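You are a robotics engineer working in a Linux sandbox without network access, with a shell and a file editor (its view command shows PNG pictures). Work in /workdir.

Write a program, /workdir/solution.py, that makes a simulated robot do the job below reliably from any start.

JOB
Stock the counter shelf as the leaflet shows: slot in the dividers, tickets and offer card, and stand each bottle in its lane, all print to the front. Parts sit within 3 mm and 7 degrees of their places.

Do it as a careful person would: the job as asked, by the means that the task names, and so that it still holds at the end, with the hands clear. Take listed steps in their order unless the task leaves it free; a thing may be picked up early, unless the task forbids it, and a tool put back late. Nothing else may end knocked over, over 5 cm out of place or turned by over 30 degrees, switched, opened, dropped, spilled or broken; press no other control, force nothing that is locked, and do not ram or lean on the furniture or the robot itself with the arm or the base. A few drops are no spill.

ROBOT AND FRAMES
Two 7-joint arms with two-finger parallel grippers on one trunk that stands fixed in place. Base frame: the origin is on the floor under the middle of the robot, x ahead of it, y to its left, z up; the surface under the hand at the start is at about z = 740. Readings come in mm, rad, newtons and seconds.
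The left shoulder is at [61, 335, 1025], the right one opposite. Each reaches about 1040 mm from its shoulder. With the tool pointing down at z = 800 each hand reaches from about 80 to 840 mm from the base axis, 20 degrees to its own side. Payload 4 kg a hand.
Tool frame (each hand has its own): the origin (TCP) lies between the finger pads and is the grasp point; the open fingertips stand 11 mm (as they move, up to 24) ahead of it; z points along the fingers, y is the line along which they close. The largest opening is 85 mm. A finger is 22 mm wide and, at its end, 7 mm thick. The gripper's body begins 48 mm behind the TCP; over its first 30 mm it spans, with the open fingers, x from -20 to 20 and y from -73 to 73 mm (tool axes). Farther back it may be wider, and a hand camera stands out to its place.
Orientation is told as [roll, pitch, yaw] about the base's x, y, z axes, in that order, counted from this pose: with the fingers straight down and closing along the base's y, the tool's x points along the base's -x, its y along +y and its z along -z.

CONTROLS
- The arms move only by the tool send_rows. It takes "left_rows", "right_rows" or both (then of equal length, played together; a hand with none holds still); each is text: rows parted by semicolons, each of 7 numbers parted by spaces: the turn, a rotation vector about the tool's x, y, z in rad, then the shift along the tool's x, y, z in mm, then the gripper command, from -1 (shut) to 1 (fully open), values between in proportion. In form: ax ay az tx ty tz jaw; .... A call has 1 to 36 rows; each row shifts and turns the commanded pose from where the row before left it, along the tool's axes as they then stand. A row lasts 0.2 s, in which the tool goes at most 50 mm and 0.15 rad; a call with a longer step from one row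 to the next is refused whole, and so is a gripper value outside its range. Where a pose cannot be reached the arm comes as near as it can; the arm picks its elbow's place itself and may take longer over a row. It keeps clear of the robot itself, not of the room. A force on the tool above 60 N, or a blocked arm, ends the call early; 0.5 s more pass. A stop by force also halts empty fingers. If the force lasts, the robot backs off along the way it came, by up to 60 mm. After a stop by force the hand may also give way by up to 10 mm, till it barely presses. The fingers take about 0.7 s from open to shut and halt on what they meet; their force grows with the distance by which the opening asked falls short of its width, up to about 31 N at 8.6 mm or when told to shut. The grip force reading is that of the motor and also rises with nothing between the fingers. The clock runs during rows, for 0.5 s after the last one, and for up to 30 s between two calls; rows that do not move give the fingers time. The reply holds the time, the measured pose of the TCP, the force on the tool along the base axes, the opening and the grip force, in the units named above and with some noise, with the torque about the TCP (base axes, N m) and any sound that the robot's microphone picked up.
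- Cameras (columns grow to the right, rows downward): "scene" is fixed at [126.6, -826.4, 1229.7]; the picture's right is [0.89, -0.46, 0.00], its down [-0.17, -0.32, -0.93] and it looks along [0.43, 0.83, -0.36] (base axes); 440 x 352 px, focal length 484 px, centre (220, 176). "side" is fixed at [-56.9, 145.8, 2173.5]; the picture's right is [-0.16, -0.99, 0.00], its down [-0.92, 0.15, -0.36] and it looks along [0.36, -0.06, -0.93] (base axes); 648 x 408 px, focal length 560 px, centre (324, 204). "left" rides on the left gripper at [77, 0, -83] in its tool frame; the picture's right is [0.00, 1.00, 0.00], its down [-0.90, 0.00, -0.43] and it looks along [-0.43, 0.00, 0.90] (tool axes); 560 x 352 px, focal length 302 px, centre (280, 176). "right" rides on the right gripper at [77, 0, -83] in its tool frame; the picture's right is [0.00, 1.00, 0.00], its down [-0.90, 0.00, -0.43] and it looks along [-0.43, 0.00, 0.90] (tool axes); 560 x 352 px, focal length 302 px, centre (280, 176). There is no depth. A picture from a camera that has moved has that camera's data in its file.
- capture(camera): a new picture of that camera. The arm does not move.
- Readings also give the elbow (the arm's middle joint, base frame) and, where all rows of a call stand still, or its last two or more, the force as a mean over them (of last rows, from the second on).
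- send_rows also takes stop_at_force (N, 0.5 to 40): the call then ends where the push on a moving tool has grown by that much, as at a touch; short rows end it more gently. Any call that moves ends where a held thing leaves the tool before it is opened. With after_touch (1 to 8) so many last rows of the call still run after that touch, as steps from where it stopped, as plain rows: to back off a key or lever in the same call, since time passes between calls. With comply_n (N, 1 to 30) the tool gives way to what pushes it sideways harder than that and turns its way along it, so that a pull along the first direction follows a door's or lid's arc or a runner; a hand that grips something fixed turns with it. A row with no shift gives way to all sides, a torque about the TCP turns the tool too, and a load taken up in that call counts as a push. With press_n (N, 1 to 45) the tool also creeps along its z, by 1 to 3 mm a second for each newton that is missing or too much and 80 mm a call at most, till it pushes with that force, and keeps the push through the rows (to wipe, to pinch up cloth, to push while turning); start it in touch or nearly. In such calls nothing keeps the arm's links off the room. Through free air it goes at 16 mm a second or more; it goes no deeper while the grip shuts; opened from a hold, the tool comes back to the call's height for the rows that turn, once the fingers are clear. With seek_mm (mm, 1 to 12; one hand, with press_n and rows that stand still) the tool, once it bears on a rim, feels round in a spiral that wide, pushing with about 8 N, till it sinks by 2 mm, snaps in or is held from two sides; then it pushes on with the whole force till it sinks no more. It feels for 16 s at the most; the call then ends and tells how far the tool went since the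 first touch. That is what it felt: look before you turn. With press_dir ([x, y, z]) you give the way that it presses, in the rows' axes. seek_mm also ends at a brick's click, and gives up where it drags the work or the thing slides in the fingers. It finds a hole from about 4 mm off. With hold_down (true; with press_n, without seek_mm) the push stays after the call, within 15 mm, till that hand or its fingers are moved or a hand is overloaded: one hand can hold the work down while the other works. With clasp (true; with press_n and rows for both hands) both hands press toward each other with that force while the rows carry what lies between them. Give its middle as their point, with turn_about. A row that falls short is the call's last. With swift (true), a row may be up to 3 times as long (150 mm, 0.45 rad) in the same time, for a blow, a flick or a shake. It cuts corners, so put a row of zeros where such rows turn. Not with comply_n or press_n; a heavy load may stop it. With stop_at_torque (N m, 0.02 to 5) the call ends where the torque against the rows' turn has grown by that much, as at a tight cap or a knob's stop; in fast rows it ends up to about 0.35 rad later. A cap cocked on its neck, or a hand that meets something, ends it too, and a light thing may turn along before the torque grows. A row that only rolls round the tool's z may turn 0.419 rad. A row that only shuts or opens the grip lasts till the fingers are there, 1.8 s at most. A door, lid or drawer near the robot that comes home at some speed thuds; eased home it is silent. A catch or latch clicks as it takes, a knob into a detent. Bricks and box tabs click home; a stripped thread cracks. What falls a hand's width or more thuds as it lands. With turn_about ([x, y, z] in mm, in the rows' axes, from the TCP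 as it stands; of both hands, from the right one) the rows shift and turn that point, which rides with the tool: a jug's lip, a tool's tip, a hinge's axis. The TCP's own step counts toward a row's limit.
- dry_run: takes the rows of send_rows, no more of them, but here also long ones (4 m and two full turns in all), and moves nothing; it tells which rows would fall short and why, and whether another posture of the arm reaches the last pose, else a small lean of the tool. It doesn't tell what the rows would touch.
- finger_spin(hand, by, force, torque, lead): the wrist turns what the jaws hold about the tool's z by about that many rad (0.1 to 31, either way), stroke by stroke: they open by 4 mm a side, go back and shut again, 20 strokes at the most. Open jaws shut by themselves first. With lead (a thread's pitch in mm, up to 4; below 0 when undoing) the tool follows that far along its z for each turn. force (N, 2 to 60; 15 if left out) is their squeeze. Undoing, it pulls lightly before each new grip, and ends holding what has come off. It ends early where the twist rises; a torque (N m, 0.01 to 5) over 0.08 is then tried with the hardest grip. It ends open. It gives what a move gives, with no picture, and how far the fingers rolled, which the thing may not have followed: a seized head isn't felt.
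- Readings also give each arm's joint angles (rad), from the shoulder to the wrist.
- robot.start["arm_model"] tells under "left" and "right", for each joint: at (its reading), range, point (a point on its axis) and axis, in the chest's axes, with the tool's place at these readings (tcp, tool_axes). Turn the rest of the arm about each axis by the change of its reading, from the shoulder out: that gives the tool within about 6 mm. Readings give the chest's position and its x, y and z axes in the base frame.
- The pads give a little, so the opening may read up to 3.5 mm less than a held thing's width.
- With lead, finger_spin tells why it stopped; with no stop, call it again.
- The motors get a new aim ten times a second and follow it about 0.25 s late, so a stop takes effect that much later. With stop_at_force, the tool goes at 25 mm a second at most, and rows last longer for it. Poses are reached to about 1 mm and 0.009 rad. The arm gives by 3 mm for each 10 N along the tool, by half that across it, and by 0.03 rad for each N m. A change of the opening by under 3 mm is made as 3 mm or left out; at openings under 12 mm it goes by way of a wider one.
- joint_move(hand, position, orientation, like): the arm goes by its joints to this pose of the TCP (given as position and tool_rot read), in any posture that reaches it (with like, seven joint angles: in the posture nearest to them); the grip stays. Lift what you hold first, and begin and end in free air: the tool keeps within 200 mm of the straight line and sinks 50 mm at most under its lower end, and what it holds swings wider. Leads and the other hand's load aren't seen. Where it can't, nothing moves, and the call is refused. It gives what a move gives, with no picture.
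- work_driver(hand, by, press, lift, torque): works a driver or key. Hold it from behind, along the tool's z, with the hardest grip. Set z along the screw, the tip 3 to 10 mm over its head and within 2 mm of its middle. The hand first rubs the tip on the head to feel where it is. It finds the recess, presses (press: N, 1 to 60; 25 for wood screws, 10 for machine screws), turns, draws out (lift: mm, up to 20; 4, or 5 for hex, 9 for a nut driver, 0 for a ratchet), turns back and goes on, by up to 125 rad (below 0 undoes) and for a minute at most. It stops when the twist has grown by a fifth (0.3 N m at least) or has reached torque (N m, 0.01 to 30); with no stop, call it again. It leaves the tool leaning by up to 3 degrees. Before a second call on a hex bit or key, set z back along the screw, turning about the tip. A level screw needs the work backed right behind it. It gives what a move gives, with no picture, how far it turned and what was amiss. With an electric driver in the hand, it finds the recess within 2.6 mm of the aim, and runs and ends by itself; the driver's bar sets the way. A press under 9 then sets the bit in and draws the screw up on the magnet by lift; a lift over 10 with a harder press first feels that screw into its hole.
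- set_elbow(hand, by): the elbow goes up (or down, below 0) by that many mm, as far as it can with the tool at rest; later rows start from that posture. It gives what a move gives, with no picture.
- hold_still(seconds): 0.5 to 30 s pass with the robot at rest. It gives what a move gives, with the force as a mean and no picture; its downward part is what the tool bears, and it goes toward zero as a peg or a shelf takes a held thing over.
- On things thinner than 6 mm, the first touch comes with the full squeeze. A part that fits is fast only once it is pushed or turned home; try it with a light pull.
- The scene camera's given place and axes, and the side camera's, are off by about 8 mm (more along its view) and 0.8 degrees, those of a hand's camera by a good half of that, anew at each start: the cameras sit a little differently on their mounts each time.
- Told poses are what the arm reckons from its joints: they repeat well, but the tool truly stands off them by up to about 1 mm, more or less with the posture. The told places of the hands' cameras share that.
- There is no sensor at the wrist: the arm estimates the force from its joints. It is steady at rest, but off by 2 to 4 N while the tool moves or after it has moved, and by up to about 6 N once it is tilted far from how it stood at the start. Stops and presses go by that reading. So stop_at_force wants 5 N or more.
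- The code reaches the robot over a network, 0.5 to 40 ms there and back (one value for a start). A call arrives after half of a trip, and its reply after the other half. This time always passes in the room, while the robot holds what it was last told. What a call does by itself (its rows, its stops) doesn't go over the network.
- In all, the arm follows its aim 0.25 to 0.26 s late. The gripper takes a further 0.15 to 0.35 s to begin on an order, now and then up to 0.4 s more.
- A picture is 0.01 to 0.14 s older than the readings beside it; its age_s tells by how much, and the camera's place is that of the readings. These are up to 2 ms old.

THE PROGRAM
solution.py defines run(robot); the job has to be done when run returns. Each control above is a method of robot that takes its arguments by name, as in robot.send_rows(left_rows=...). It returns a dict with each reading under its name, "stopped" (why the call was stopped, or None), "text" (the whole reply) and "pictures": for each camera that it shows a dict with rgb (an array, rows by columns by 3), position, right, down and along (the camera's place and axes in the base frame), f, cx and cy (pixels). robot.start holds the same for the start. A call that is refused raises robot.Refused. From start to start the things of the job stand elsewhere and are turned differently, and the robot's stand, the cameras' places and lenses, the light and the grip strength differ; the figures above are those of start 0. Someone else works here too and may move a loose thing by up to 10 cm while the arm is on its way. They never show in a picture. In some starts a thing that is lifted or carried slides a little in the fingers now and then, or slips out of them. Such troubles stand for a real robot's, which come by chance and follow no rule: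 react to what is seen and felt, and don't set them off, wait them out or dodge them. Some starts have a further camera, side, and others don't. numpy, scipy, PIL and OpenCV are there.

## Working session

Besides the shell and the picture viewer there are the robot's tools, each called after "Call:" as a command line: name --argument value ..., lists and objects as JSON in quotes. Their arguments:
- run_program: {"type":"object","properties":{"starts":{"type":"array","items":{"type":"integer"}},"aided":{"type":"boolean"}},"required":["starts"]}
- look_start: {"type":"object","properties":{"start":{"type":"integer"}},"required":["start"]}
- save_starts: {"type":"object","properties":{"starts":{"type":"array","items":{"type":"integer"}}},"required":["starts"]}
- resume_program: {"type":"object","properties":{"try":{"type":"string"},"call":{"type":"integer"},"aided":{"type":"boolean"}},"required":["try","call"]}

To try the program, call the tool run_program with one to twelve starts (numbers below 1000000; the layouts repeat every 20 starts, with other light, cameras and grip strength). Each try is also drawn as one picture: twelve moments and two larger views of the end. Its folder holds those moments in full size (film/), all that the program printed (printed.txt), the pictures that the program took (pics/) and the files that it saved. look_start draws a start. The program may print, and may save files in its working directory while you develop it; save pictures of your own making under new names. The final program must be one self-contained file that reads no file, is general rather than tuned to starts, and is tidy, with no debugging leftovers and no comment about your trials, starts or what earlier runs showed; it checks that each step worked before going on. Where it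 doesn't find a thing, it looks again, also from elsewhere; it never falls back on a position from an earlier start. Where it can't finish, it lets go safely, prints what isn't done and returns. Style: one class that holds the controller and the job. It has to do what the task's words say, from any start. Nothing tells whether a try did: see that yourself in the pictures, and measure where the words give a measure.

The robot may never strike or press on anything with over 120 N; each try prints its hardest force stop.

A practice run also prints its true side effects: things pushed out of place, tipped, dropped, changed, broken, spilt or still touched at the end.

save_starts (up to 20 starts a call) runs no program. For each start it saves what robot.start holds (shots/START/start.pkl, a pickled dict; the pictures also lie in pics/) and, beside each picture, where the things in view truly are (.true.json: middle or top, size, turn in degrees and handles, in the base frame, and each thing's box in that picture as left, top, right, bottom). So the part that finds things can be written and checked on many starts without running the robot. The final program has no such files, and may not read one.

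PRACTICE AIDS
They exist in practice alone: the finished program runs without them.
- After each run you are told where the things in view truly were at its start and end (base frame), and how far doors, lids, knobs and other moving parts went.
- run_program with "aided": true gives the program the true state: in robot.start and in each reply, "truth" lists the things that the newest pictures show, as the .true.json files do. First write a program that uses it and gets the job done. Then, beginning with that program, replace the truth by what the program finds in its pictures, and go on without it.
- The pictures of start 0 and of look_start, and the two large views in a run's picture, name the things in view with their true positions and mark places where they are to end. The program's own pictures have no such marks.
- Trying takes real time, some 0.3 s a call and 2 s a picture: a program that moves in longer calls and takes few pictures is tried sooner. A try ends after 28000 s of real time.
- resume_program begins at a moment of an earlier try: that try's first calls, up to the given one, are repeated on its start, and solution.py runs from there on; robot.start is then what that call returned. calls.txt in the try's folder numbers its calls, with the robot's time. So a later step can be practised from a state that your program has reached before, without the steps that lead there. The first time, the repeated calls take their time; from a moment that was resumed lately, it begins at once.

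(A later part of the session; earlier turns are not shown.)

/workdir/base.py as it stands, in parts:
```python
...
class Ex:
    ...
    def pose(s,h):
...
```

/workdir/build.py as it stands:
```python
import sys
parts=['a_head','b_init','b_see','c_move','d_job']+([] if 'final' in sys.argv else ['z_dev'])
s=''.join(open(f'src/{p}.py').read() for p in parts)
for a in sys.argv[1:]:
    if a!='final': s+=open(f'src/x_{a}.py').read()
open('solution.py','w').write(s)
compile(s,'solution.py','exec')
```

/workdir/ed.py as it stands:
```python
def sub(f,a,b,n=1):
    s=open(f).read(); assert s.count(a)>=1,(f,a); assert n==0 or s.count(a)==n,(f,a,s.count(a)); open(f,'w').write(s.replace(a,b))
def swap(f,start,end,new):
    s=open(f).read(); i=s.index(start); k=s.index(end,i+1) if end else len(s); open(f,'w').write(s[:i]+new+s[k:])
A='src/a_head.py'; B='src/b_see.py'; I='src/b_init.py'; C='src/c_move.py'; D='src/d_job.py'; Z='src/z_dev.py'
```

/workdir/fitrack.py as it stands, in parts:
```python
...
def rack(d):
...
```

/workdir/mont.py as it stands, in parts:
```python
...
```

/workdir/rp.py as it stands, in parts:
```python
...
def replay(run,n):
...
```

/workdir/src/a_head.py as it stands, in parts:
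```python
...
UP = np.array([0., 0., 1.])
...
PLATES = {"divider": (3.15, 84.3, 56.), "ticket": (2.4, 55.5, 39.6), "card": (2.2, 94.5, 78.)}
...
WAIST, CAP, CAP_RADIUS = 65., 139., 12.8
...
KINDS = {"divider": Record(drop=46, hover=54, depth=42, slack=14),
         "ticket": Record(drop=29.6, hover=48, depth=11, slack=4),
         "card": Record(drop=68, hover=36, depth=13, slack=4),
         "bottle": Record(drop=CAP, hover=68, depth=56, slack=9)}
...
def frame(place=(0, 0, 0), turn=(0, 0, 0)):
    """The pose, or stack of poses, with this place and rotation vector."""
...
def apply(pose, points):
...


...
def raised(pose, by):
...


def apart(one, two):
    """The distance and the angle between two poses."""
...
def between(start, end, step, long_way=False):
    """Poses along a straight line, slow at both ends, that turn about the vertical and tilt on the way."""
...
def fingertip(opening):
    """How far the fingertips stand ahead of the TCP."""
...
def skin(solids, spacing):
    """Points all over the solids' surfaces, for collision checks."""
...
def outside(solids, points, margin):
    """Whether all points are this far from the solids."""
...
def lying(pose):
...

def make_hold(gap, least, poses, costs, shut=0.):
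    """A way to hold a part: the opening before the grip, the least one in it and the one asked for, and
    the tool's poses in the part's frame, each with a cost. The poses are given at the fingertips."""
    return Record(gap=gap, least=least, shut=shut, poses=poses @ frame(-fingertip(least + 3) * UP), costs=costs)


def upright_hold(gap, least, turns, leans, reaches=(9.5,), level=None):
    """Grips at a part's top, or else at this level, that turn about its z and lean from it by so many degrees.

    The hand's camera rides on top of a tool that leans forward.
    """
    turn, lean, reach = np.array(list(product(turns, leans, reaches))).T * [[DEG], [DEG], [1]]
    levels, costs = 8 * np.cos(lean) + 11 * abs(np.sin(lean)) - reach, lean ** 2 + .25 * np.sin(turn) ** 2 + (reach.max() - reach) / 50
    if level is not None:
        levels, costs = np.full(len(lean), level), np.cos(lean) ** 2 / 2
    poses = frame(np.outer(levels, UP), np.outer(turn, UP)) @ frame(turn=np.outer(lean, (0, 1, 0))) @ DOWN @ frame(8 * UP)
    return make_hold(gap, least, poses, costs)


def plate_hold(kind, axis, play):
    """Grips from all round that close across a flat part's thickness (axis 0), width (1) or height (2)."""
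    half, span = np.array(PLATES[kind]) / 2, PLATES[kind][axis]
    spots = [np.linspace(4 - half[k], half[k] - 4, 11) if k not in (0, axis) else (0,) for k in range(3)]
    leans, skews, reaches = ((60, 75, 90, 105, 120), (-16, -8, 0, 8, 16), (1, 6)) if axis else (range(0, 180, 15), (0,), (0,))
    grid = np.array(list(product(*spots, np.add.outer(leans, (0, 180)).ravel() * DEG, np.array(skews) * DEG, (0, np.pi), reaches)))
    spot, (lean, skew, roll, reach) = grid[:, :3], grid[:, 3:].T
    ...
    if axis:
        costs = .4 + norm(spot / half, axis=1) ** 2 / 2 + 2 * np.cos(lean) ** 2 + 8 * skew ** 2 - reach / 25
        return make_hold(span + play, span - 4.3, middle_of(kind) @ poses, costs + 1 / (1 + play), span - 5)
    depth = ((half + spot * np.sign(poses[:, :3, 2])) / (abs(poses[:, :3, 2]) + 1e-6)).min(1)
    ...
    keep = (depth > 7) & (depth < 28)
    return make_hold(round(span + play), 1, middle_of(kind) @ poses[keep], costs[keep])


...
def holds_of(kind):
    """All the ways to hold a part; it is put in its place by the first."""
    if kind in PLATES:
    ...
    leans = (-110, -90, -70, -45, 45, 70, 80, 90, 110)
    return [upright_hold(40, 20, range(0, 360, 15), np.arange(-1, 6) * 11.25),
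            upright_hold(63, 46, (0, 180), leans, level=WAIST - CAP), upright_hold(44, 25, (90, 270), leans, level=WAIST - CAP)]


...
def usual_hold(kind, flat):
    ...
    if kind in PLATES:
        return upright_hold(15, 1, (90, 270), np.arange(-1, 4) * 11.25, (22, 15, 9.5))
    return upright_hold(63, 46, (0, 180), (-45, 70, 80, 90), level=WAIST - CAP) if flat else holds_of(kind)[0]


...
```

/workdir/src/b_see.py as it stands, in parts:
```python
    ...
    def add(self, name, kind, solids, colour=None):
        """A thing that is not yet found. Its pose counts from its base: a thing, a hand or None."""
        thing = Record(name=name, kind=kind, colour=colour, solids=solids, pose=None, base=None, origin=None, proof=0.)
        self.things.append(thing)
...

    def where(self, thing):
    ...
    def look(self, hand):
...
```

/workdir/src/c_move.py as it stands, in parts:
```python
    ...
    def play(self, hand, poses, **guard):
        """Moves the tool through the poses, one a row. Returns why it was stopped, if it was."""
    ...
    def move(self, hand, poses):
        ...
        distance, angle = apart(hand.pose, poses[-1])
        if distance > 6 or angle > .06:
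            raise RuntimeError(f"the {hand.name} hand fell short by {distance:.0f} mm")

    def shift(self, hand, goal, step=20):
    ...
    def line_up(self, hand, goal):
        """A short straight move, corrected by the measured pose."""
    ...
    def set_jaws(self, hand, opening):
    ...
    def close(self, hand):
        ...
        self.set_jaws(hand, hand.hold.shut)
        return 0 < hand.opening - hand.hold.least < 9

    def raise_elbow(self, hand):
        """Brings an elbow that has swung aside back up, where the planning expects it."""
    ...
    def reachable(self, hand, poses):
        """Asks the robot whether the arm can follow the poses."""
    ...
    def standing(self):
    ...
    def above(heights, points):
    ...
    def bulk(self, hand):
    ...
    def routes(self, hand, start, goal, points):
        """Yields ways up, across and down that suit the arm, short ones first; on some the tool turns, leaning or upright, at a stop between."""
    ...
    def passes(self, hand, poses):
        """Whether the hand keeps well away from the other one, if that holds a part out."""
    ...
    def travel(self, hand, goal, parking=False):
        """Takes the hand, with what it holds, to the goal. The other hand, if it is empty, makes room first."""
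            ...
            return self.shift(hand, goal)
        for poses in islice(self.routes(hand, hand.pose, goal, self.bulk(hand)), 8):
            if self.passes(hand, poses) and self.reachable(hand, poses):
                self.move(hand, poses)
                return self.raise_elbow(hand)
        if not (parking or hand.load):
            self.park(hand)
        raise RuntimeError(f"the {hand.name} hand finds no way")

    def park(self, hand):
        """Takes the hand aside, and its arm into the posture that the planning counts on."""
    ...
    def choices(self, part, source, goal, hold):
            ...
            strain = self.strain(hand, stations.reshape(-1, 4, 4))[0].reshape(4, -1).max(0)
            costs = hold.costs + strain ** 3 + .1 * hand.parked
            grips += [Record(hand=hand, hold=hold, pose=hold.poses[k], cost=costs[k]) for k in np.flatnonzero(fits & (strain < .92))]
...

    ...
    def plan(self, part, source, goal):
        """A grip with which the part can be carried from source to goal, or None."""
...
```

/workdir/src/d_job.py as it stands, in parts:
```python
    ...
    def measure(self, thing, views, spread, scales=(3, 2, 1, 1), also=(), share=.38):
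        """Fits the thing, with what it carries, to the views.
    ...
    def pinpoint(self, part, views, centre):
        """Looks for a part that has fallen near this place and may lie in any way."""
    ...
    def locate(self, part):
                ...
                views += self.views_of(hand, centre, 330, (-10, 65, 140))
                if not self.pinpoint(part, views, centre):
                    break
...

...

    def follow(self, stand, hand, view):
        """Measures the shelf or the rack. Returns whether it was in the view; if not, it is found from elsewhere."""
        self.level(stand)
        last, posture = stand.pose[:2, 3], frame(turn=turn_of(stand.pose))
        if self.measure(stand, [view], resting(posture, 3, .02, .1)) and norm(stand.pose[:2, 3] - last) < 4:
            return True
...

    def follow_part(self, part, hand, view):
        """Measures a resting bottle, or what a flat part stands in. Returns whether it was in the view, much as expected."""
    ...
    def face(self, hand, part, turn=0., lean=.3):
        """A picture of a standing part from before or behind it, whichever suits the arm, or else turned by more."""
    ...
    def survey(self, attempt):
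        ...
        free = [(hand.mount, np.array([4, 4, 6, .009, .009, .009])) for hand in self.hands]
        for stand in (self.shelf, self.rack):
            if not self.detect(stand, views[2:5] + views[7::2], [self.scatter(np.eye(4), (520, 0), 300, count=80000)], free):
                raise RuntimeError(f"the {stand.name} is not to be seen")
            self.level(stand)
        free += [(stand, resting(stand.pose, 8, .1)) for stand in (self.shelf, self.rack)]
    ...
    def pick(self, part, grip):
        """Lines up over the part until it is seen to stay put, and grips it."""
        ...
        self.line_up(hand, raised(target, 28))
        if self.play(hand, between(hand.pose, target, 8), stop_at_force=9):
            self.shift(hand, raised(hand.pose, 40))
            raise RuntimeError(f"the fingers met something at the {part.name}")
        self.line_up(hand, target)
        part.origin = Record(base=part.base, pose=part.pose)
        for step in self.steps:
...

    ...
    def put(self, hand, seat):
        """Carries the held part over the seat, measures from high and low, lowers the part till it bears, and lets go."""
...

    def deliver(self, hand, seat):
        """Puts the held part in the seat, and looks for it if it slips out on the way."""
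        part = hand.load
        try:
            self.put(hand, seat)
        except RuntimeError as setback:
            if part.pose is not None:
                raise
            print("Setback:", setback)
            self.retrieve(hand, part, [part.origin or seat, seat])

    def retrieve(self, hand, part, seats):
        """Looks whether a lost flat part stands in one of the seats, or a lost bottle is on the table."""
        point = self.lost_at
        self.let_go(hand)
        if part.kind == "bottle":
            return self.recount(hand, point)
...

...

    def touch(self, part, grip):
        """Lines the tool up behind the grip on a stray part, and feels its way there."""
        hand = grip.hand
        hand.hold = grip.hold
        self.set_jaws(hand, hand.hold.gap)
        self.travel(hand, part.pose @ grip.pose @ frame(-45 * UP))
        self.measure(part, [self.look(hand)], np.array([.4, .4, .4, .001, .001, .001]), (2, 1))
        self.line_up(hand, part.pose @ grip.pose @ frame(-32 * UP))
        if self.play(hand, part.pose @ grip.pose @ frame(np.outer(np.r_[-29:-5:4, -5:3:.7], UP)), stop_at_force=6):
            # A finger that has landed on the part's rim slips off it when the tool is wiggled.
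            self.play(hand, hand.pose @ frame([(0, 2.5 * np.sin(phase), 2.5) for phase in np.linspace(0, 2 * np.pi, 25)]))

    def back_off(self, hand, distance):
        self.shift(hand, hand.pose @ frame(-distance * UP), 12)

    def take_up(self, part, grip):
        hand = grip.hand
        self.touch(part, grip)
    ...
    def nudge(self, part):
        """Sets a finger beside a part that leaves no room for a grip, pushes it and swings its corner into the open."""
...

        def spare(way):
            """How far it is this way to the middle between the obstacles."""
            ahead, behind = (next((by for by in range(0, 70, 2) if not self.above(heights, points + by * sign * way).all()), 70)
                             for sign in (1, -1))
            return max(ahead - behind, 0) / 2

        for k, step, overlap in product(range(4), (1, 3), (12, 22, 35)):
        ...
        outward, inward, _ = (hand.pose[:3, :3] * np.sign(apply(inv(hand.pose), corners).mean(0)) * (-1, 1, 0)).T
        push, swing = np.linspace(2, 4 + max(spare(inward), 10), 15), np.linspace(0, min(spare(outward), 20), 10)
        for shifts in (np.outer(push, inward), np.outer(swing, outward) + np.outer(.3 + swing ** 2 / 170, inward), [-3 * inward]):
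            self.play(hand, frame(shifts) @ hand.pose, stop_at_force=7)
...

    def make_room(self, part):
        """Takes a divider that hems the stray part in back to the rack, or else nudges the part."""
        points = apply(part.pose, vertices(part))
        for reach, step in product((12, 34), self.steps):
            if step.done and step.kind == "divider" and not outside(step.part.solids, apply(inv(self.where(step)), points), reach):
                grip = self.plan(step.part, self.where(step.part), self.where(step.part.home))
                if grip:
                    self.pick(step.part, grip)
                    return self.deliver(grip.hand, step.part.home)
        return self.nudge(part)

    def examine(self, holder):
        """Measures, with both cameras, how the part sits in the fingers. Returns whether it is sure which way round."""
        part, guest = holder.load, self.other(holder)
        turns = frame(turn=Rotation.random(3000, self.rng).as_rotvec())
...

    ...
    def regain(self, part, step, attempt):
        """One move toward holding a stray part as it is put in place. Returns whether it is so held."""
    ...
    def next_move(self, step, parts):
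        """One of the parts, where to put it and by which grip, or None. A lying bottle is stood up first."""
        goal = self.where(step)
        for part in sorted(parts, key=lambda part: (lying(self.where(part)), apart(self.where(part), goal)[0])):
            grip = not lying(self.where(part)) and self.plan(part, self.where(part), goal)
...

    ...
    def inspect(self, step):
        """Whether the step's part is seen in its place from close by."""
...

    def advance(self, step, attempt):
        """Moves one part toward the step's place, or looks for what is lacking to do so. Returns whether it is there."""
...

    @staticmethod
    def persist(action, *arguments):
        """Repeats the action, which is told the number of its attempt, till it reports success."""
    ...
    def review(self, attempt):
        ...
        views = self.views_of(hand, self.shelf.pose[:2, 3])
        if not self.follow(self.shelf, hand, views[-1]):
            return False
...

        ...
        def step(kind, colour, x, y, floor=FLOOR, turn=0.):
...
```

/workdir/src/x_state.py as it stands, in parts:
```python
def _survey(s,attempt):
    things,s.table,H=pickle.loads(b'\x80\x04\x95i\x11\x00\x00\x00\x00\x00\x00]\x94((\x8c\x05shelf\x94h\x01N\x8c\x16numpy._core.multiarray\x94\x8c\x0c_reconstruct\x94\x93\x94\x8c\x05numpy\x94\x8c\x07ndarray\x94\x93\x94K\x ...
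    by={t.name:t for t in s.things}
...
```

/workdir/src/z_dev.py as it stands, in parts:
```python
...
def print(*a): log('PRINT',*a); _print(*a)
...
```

```bash
cd /workdir && cat > /tmp/e.py <<'EOF'
from ed import *
# widths
sub(A,'''def make_hold(gap, least, poses, costs, shut=0.):
    """A way to hold a part: the opening before the grip, the least one in it and the one asked for, and
    the tool's poses in the part's frame, each with a cost. The poses are given at the fingertips."""
    return Record(gap=gap, least=least, shut=shut, poses=poses @ frame(-fingertip(least + 3) * UP), costs=costs)
''','''def make_hold(gap, width, poses, costs, shut=0.):
    """A way to hold a part: the opening before the grip, the one in it and the one asked for, and
    the tool's poses in the part's frame, each with a cost. The poses are given at the fingertips."""
    return Record(gap=gap, least=max(width - 5, shut + .8), most=width + 1.5, shut=shut, costs=costs,
                  poses=poses @ frame(-fingertip(width) * UP))
''')
sub(A,'def upright_hold(gap, least,','def upright_hold(gap, width,')
sub(A,'return make_hold(gap, least, poses, costs)','return make_hold(gap, width, poses, costs)')
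sub(A,'make_hold(span + play, span - 4.3,','make_hold(span + play, span,')
sub(A,'make_hold(round(span + play), 1,','make_hold(round(span + play), span,')
sub(A,'upright_hold(40, 20,','upright_hold(40, 2 * CAP_RADIUS,')
sub(A,'upright_hold(63, 46,','upright_hold(63, 53.2,',0)
sub(A,'upright_hold(44, 25,','upright_hold(44, 32,')
sub(A,'upright_hold(15, 1,','upright_hold(15, PLATES[kind][0],')
sub(C,'return 0 < hand.opening - hand.hold.least < 9','return hand.hold.least < hand.opening < hand.hold.most')
sub(C,'if distance > 6 or angle > .06:','if distance > 12 or angle > .06:')
sub(C,'''        for poses in islice(self.routes(hand, hand.pose, goal, self.bulk(hand)), 8):
            if self.passes(hand, poses) and self.reachable(hand, poses):
                self.move(hand, poses)
                return self.raise_elbow(hand)
        if not (parking or hand.load):
            self.park(hand)
        raise''','''        for _ in range(2 - parking):
            if _:
                self.park(hand)
            hand.parked = False
            for poses in islice(self.routes(hand, hand.pose, goal, self.bulk(hand)), 8):
                if self.passes(hand, poses) and self.reachable(hand, poses):
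                    self.move(hand, poses)
                    return self.raise_elbow(hand)
        raise'''.replace('for _ in range(2 - parking):\n            if _:','for afresh in (False,) if parking else (False, True):\n            if afresh:'))
# stands re-measured in a rescue
sub(D,'''    def follow(self, stand, hand, view):
        """Measures the shelf or the rack. Returns whether it was in the view; if not, it is found from elsewhere."""''','''    def follow(self, stand, hand, *views):
        """Measures the shelf or the rack. Returns whether it was in the views; if not, it is found from elsewhere."""''')
sub(D,'if self.measure(stand, [view], resting','if self.measure(stand, views, resting')
sub(D,'''                if not self.pinpoint(part, views, centre):''','''                for stand in (self.shelf, self.rack):
                    if norm(stand.pose[:2, 3] - centre) < 280:
                        self.follow(stand, hand, *views)
                if not self.pinpoint(part, views, centre):''')
sub(D,'if not self.follow(self.shelf, hand, views[-1]):','if not self.follow(self.shelf, hand, *views):')
swap(D,'    def touch(self','    def back_off(','''    def touch(self, part, grip):
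        """Lines the tool up behind the grip on a stray part, and feels its way there."""
        hand = grip.hand
        hand.hold = grip.hold
        self.set_jaws(hand, hand.hold.gap)
        self.travel(hand, part.pose @ grip.pose @ frame(-45 * UP))
        self.measure(part, [self.look(hand)], np.array([.4, .4, .4, .001, .001, .001]), (2, 1))
        target = part.pose @ grip.pose
        self.line_up(hand, target @ frame(-32 * UP))
        stopped = self.play(hand, target @ frame(np.outer(np.r_[-29:-5:4, -5:3:.7], UP)), stop_at_force=6)
        if apart(hand.pose, target)[0] > 9:
            self.back_off(hand, 45)
            raise RuntimeError(f"the fingers met something at the {part.name}")
        if stopped:  # a finger that has landed on the part's rim slips off it when the tool is wiggled
            self.play(hand, hand.pose @ frame([(0, 2.5 * np.sin(phase), 2.5) for phase in np.linspace(0, 2 * np.pi, 25)]))

''')
sub(D,'''        def spare(way):
            """How far it is this way to the middle between the obstacles."""
            ahead, behind = (next((by for by in range(0, 70, 2) if not self.above(heights, points + by * sign * way).all()), 70)
                             for sign in (1, -1))
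            return max(ahead - behind, 0) / 2
''','''        def room(way):
            return next((by for by in range(0, 70, 2) if not self.above(heights, points + by * way).all()), 70)

        def spare(way):
            return max(room(way) - room(-way), 0) / 2
''')
sub(D,'''        push, swing = np.linspace(2, 4 + max(spare(inward), 10), 15), np.linspace(0, min(spare(outward), 20), 10)
''','''        push = np.linspace(2, 3.5 + min(max(spare(inward), 10), room(inward)), 15)
        swing = np.linspace(0, min(spare(outward), 20), 10)
''')
swap(D,'    def make_room(self','    def examine(','''    def make_room(self, part):
        """Takes a flat part that hems the stray part in back to the rack, or on to its place if it is due; else nudges the part."""
        points = apply(part.pose, skin(part.solids, 5))
        for reach, other in product((12, 34), self.standing()):
            if other.kind in PLATES and other.base and not outside(other.solids, apply(inv(self.where(other)), points), reach):
                due = [step for step in self.steps if self.suits(other, step) and not step.done and step.kind == part.kind]
                for seat in [other.home] if other.base is self.shelf and other.kind == "divider" else due * (other.base is self.rack):
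                    grip = self.plan(other, self.where(other), self.where(seat))
                    if grip:
                        self.pick(other, grip)
                        return self.deliver(grip.hand, seat)
        return self.nudge(part)

''')
swap(D,'    def deliver(self','    def retrieve(','''    def deliver(self, hand, seat):
        """Puts the held part in the seat, and looks for it if it slips out on the way. A step's seat is then inspected."""
        part = hand.load
        try:
            self.put(hand, seat)
        except RuntimeError as setback:
            if part.pose is not None:
                raise
            print("Setback:", setback)
            self.retrieve(hand, part, [part.origin or seat, seat])
        self.false_alarms = 0
        if any(seat is step for step in self.steps):
            seat.part, seat.hand = part, hand
            seat.done = self.inspect(seat)

''')
swap(D,'    def advance(self','    @staticmethod\n    def persist','''    def suits(self, part, step):
        return (part.kind, part.colour) == (step.kind, step.colour) and not any(other.done and other.part is part for other in self.steps)

    def advance(self, step, attempt):
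        """Moves one part toward the step's place, or looks for what is lacking to do so. Returns whether the step is done."""
        parts = [part for part in self.things if self.suits(part, step)]
        strays = sorted(filter(self.stray, parts), key=lambda part: part.base is None)
        move = None if strays else self.next_move(step, parts)
        if move is None:
            part = (strays or parts)[0]
            if self.regain(part, step, attempt):
                self.deliver(part.base, step)
        elif step.kind == "bottle" and move.part.proof < .04 and attempt < 4:
            self.follow_part(move.part, move.grip.hand, self.face(move.grip.hand, move.part, attempt * np.pi))
        else:
            self.pick(move.part, move.grip)
            self.deliver(move.grip.hand, move.seat)
        return step.done

''')
sub(D,'''        if self.play(hand, between(hand.pose, target, 8), stop_at_force=9):
            self.shift(hand, raised(hand.pose, 40))
            raise RuntimeError(f"the fingers met something at the {part.name}")
        self.line_up(hand, target)
''','''        for aside in (0, 5, -5, 9, -9) if lying(self.where(part)) else (0,):  # a finger may catch on the basket's rim
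            goal = target @ frame((0, aside, 0))
            start = raised(goal, hand.pose[2, 3] - goal[2, 3] + abs(aside) / 3)
            if not self.play(hand, [start, *between(start, goal, 8)], stop_at_force=9):
                break
        else:
            part.misses += 1
            self.shift(hand, raised(hand.pose, 40))
            raise RuntimeError(f"the fingers met something at the {part.name}")
        self.line_up(hand, goal)
''')
sub(B,'origin=None, proof=0.)','origin=None, proof=0., misses=0)')
sub(D,'key=lambda part: (lying(self.where(part)), apart','key=lambda part: (part.misses // 2, lying(self.where(part)), apart')
sub(C,'costs = hold.costs + strain ** 3 + .1 * hand.parked','costs = hold.costs + strain ** 3 + .1 * hand.parked + self.rng.uniform(0, .3 * part.misses, len(strain))')
EOF
PYTHONPATH=. python /tmp/e.py; grep -h "held w" runs/030*/log.txt | awk '{print $5}' | sort -n | uniq -c | xargs; grep -h "TAKEN" runs/030*/log.txt | cut -d' ' -f4- | grep True | xargs
```

```text
14 1.9 37 2.0 6 2.1 7 2.2 9 2.7 17 2.8 22 2.9 5 25.1 16 25.2 3 25.4 39 25.5 38 25.6 18 25.7 3 52.9 4 53.0 2 53.1 8 53.2 10 53.3 8 53.5 5 53.6
TAKEN (56.3, 15.8) 56.0 True TAKEN (60.5, 27.5) 59.8 True TAKEN (55.9, 25.8) 55.9 True (52.9, 38.7) 52.9 True TAKEN (2.9, 16.3) 2.9 True TAKEN (2.0, 14.9) 2.0 True TAKEN (2.0, 15.1) 2.0 True TAKEN (2.0, 32.1) 2.0 True
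```

```bash
cd /workdir && python build.py && python - <<'EOF'
from rp import *
e,v=replay('030_start42',20)
p=e.by['divider 1']; 
print([ (h.least,h.most,h.gap) for k in KINDS for h in holds_of(k)])
e,v=replay('030_start42',21); p=e.by['divider 1']
e.pick=lambda o,g: print('pick',o.name); e.deliver=lambda h,s: print('to',s.pose[:3,3])
e.make_room(p)
EOF
```

```text
[(0.8, 4.65, 15), (80.1, 85.8, 85.0), (80.1, 85.8, 85.0), (51.8, 57.5, 65.0), (51.8, 57.5, 58.0), (0.8, 3.9, 14), (51.3, 57.0, 64.5), (51.3, 57.0, 57.5), (35.4, 41.1, 48.6), (35.4, 41.1, 41.6), (0.8, 3.7, 14), (73.8, 79.5, 85.0), (73.8, 79.5, 80.0), (20.6, 27.1, 40), (48.2, 54.7, 63), (27, 33.5, 44)]
pick divider 0
to [  0.  102.3  54. ]
```

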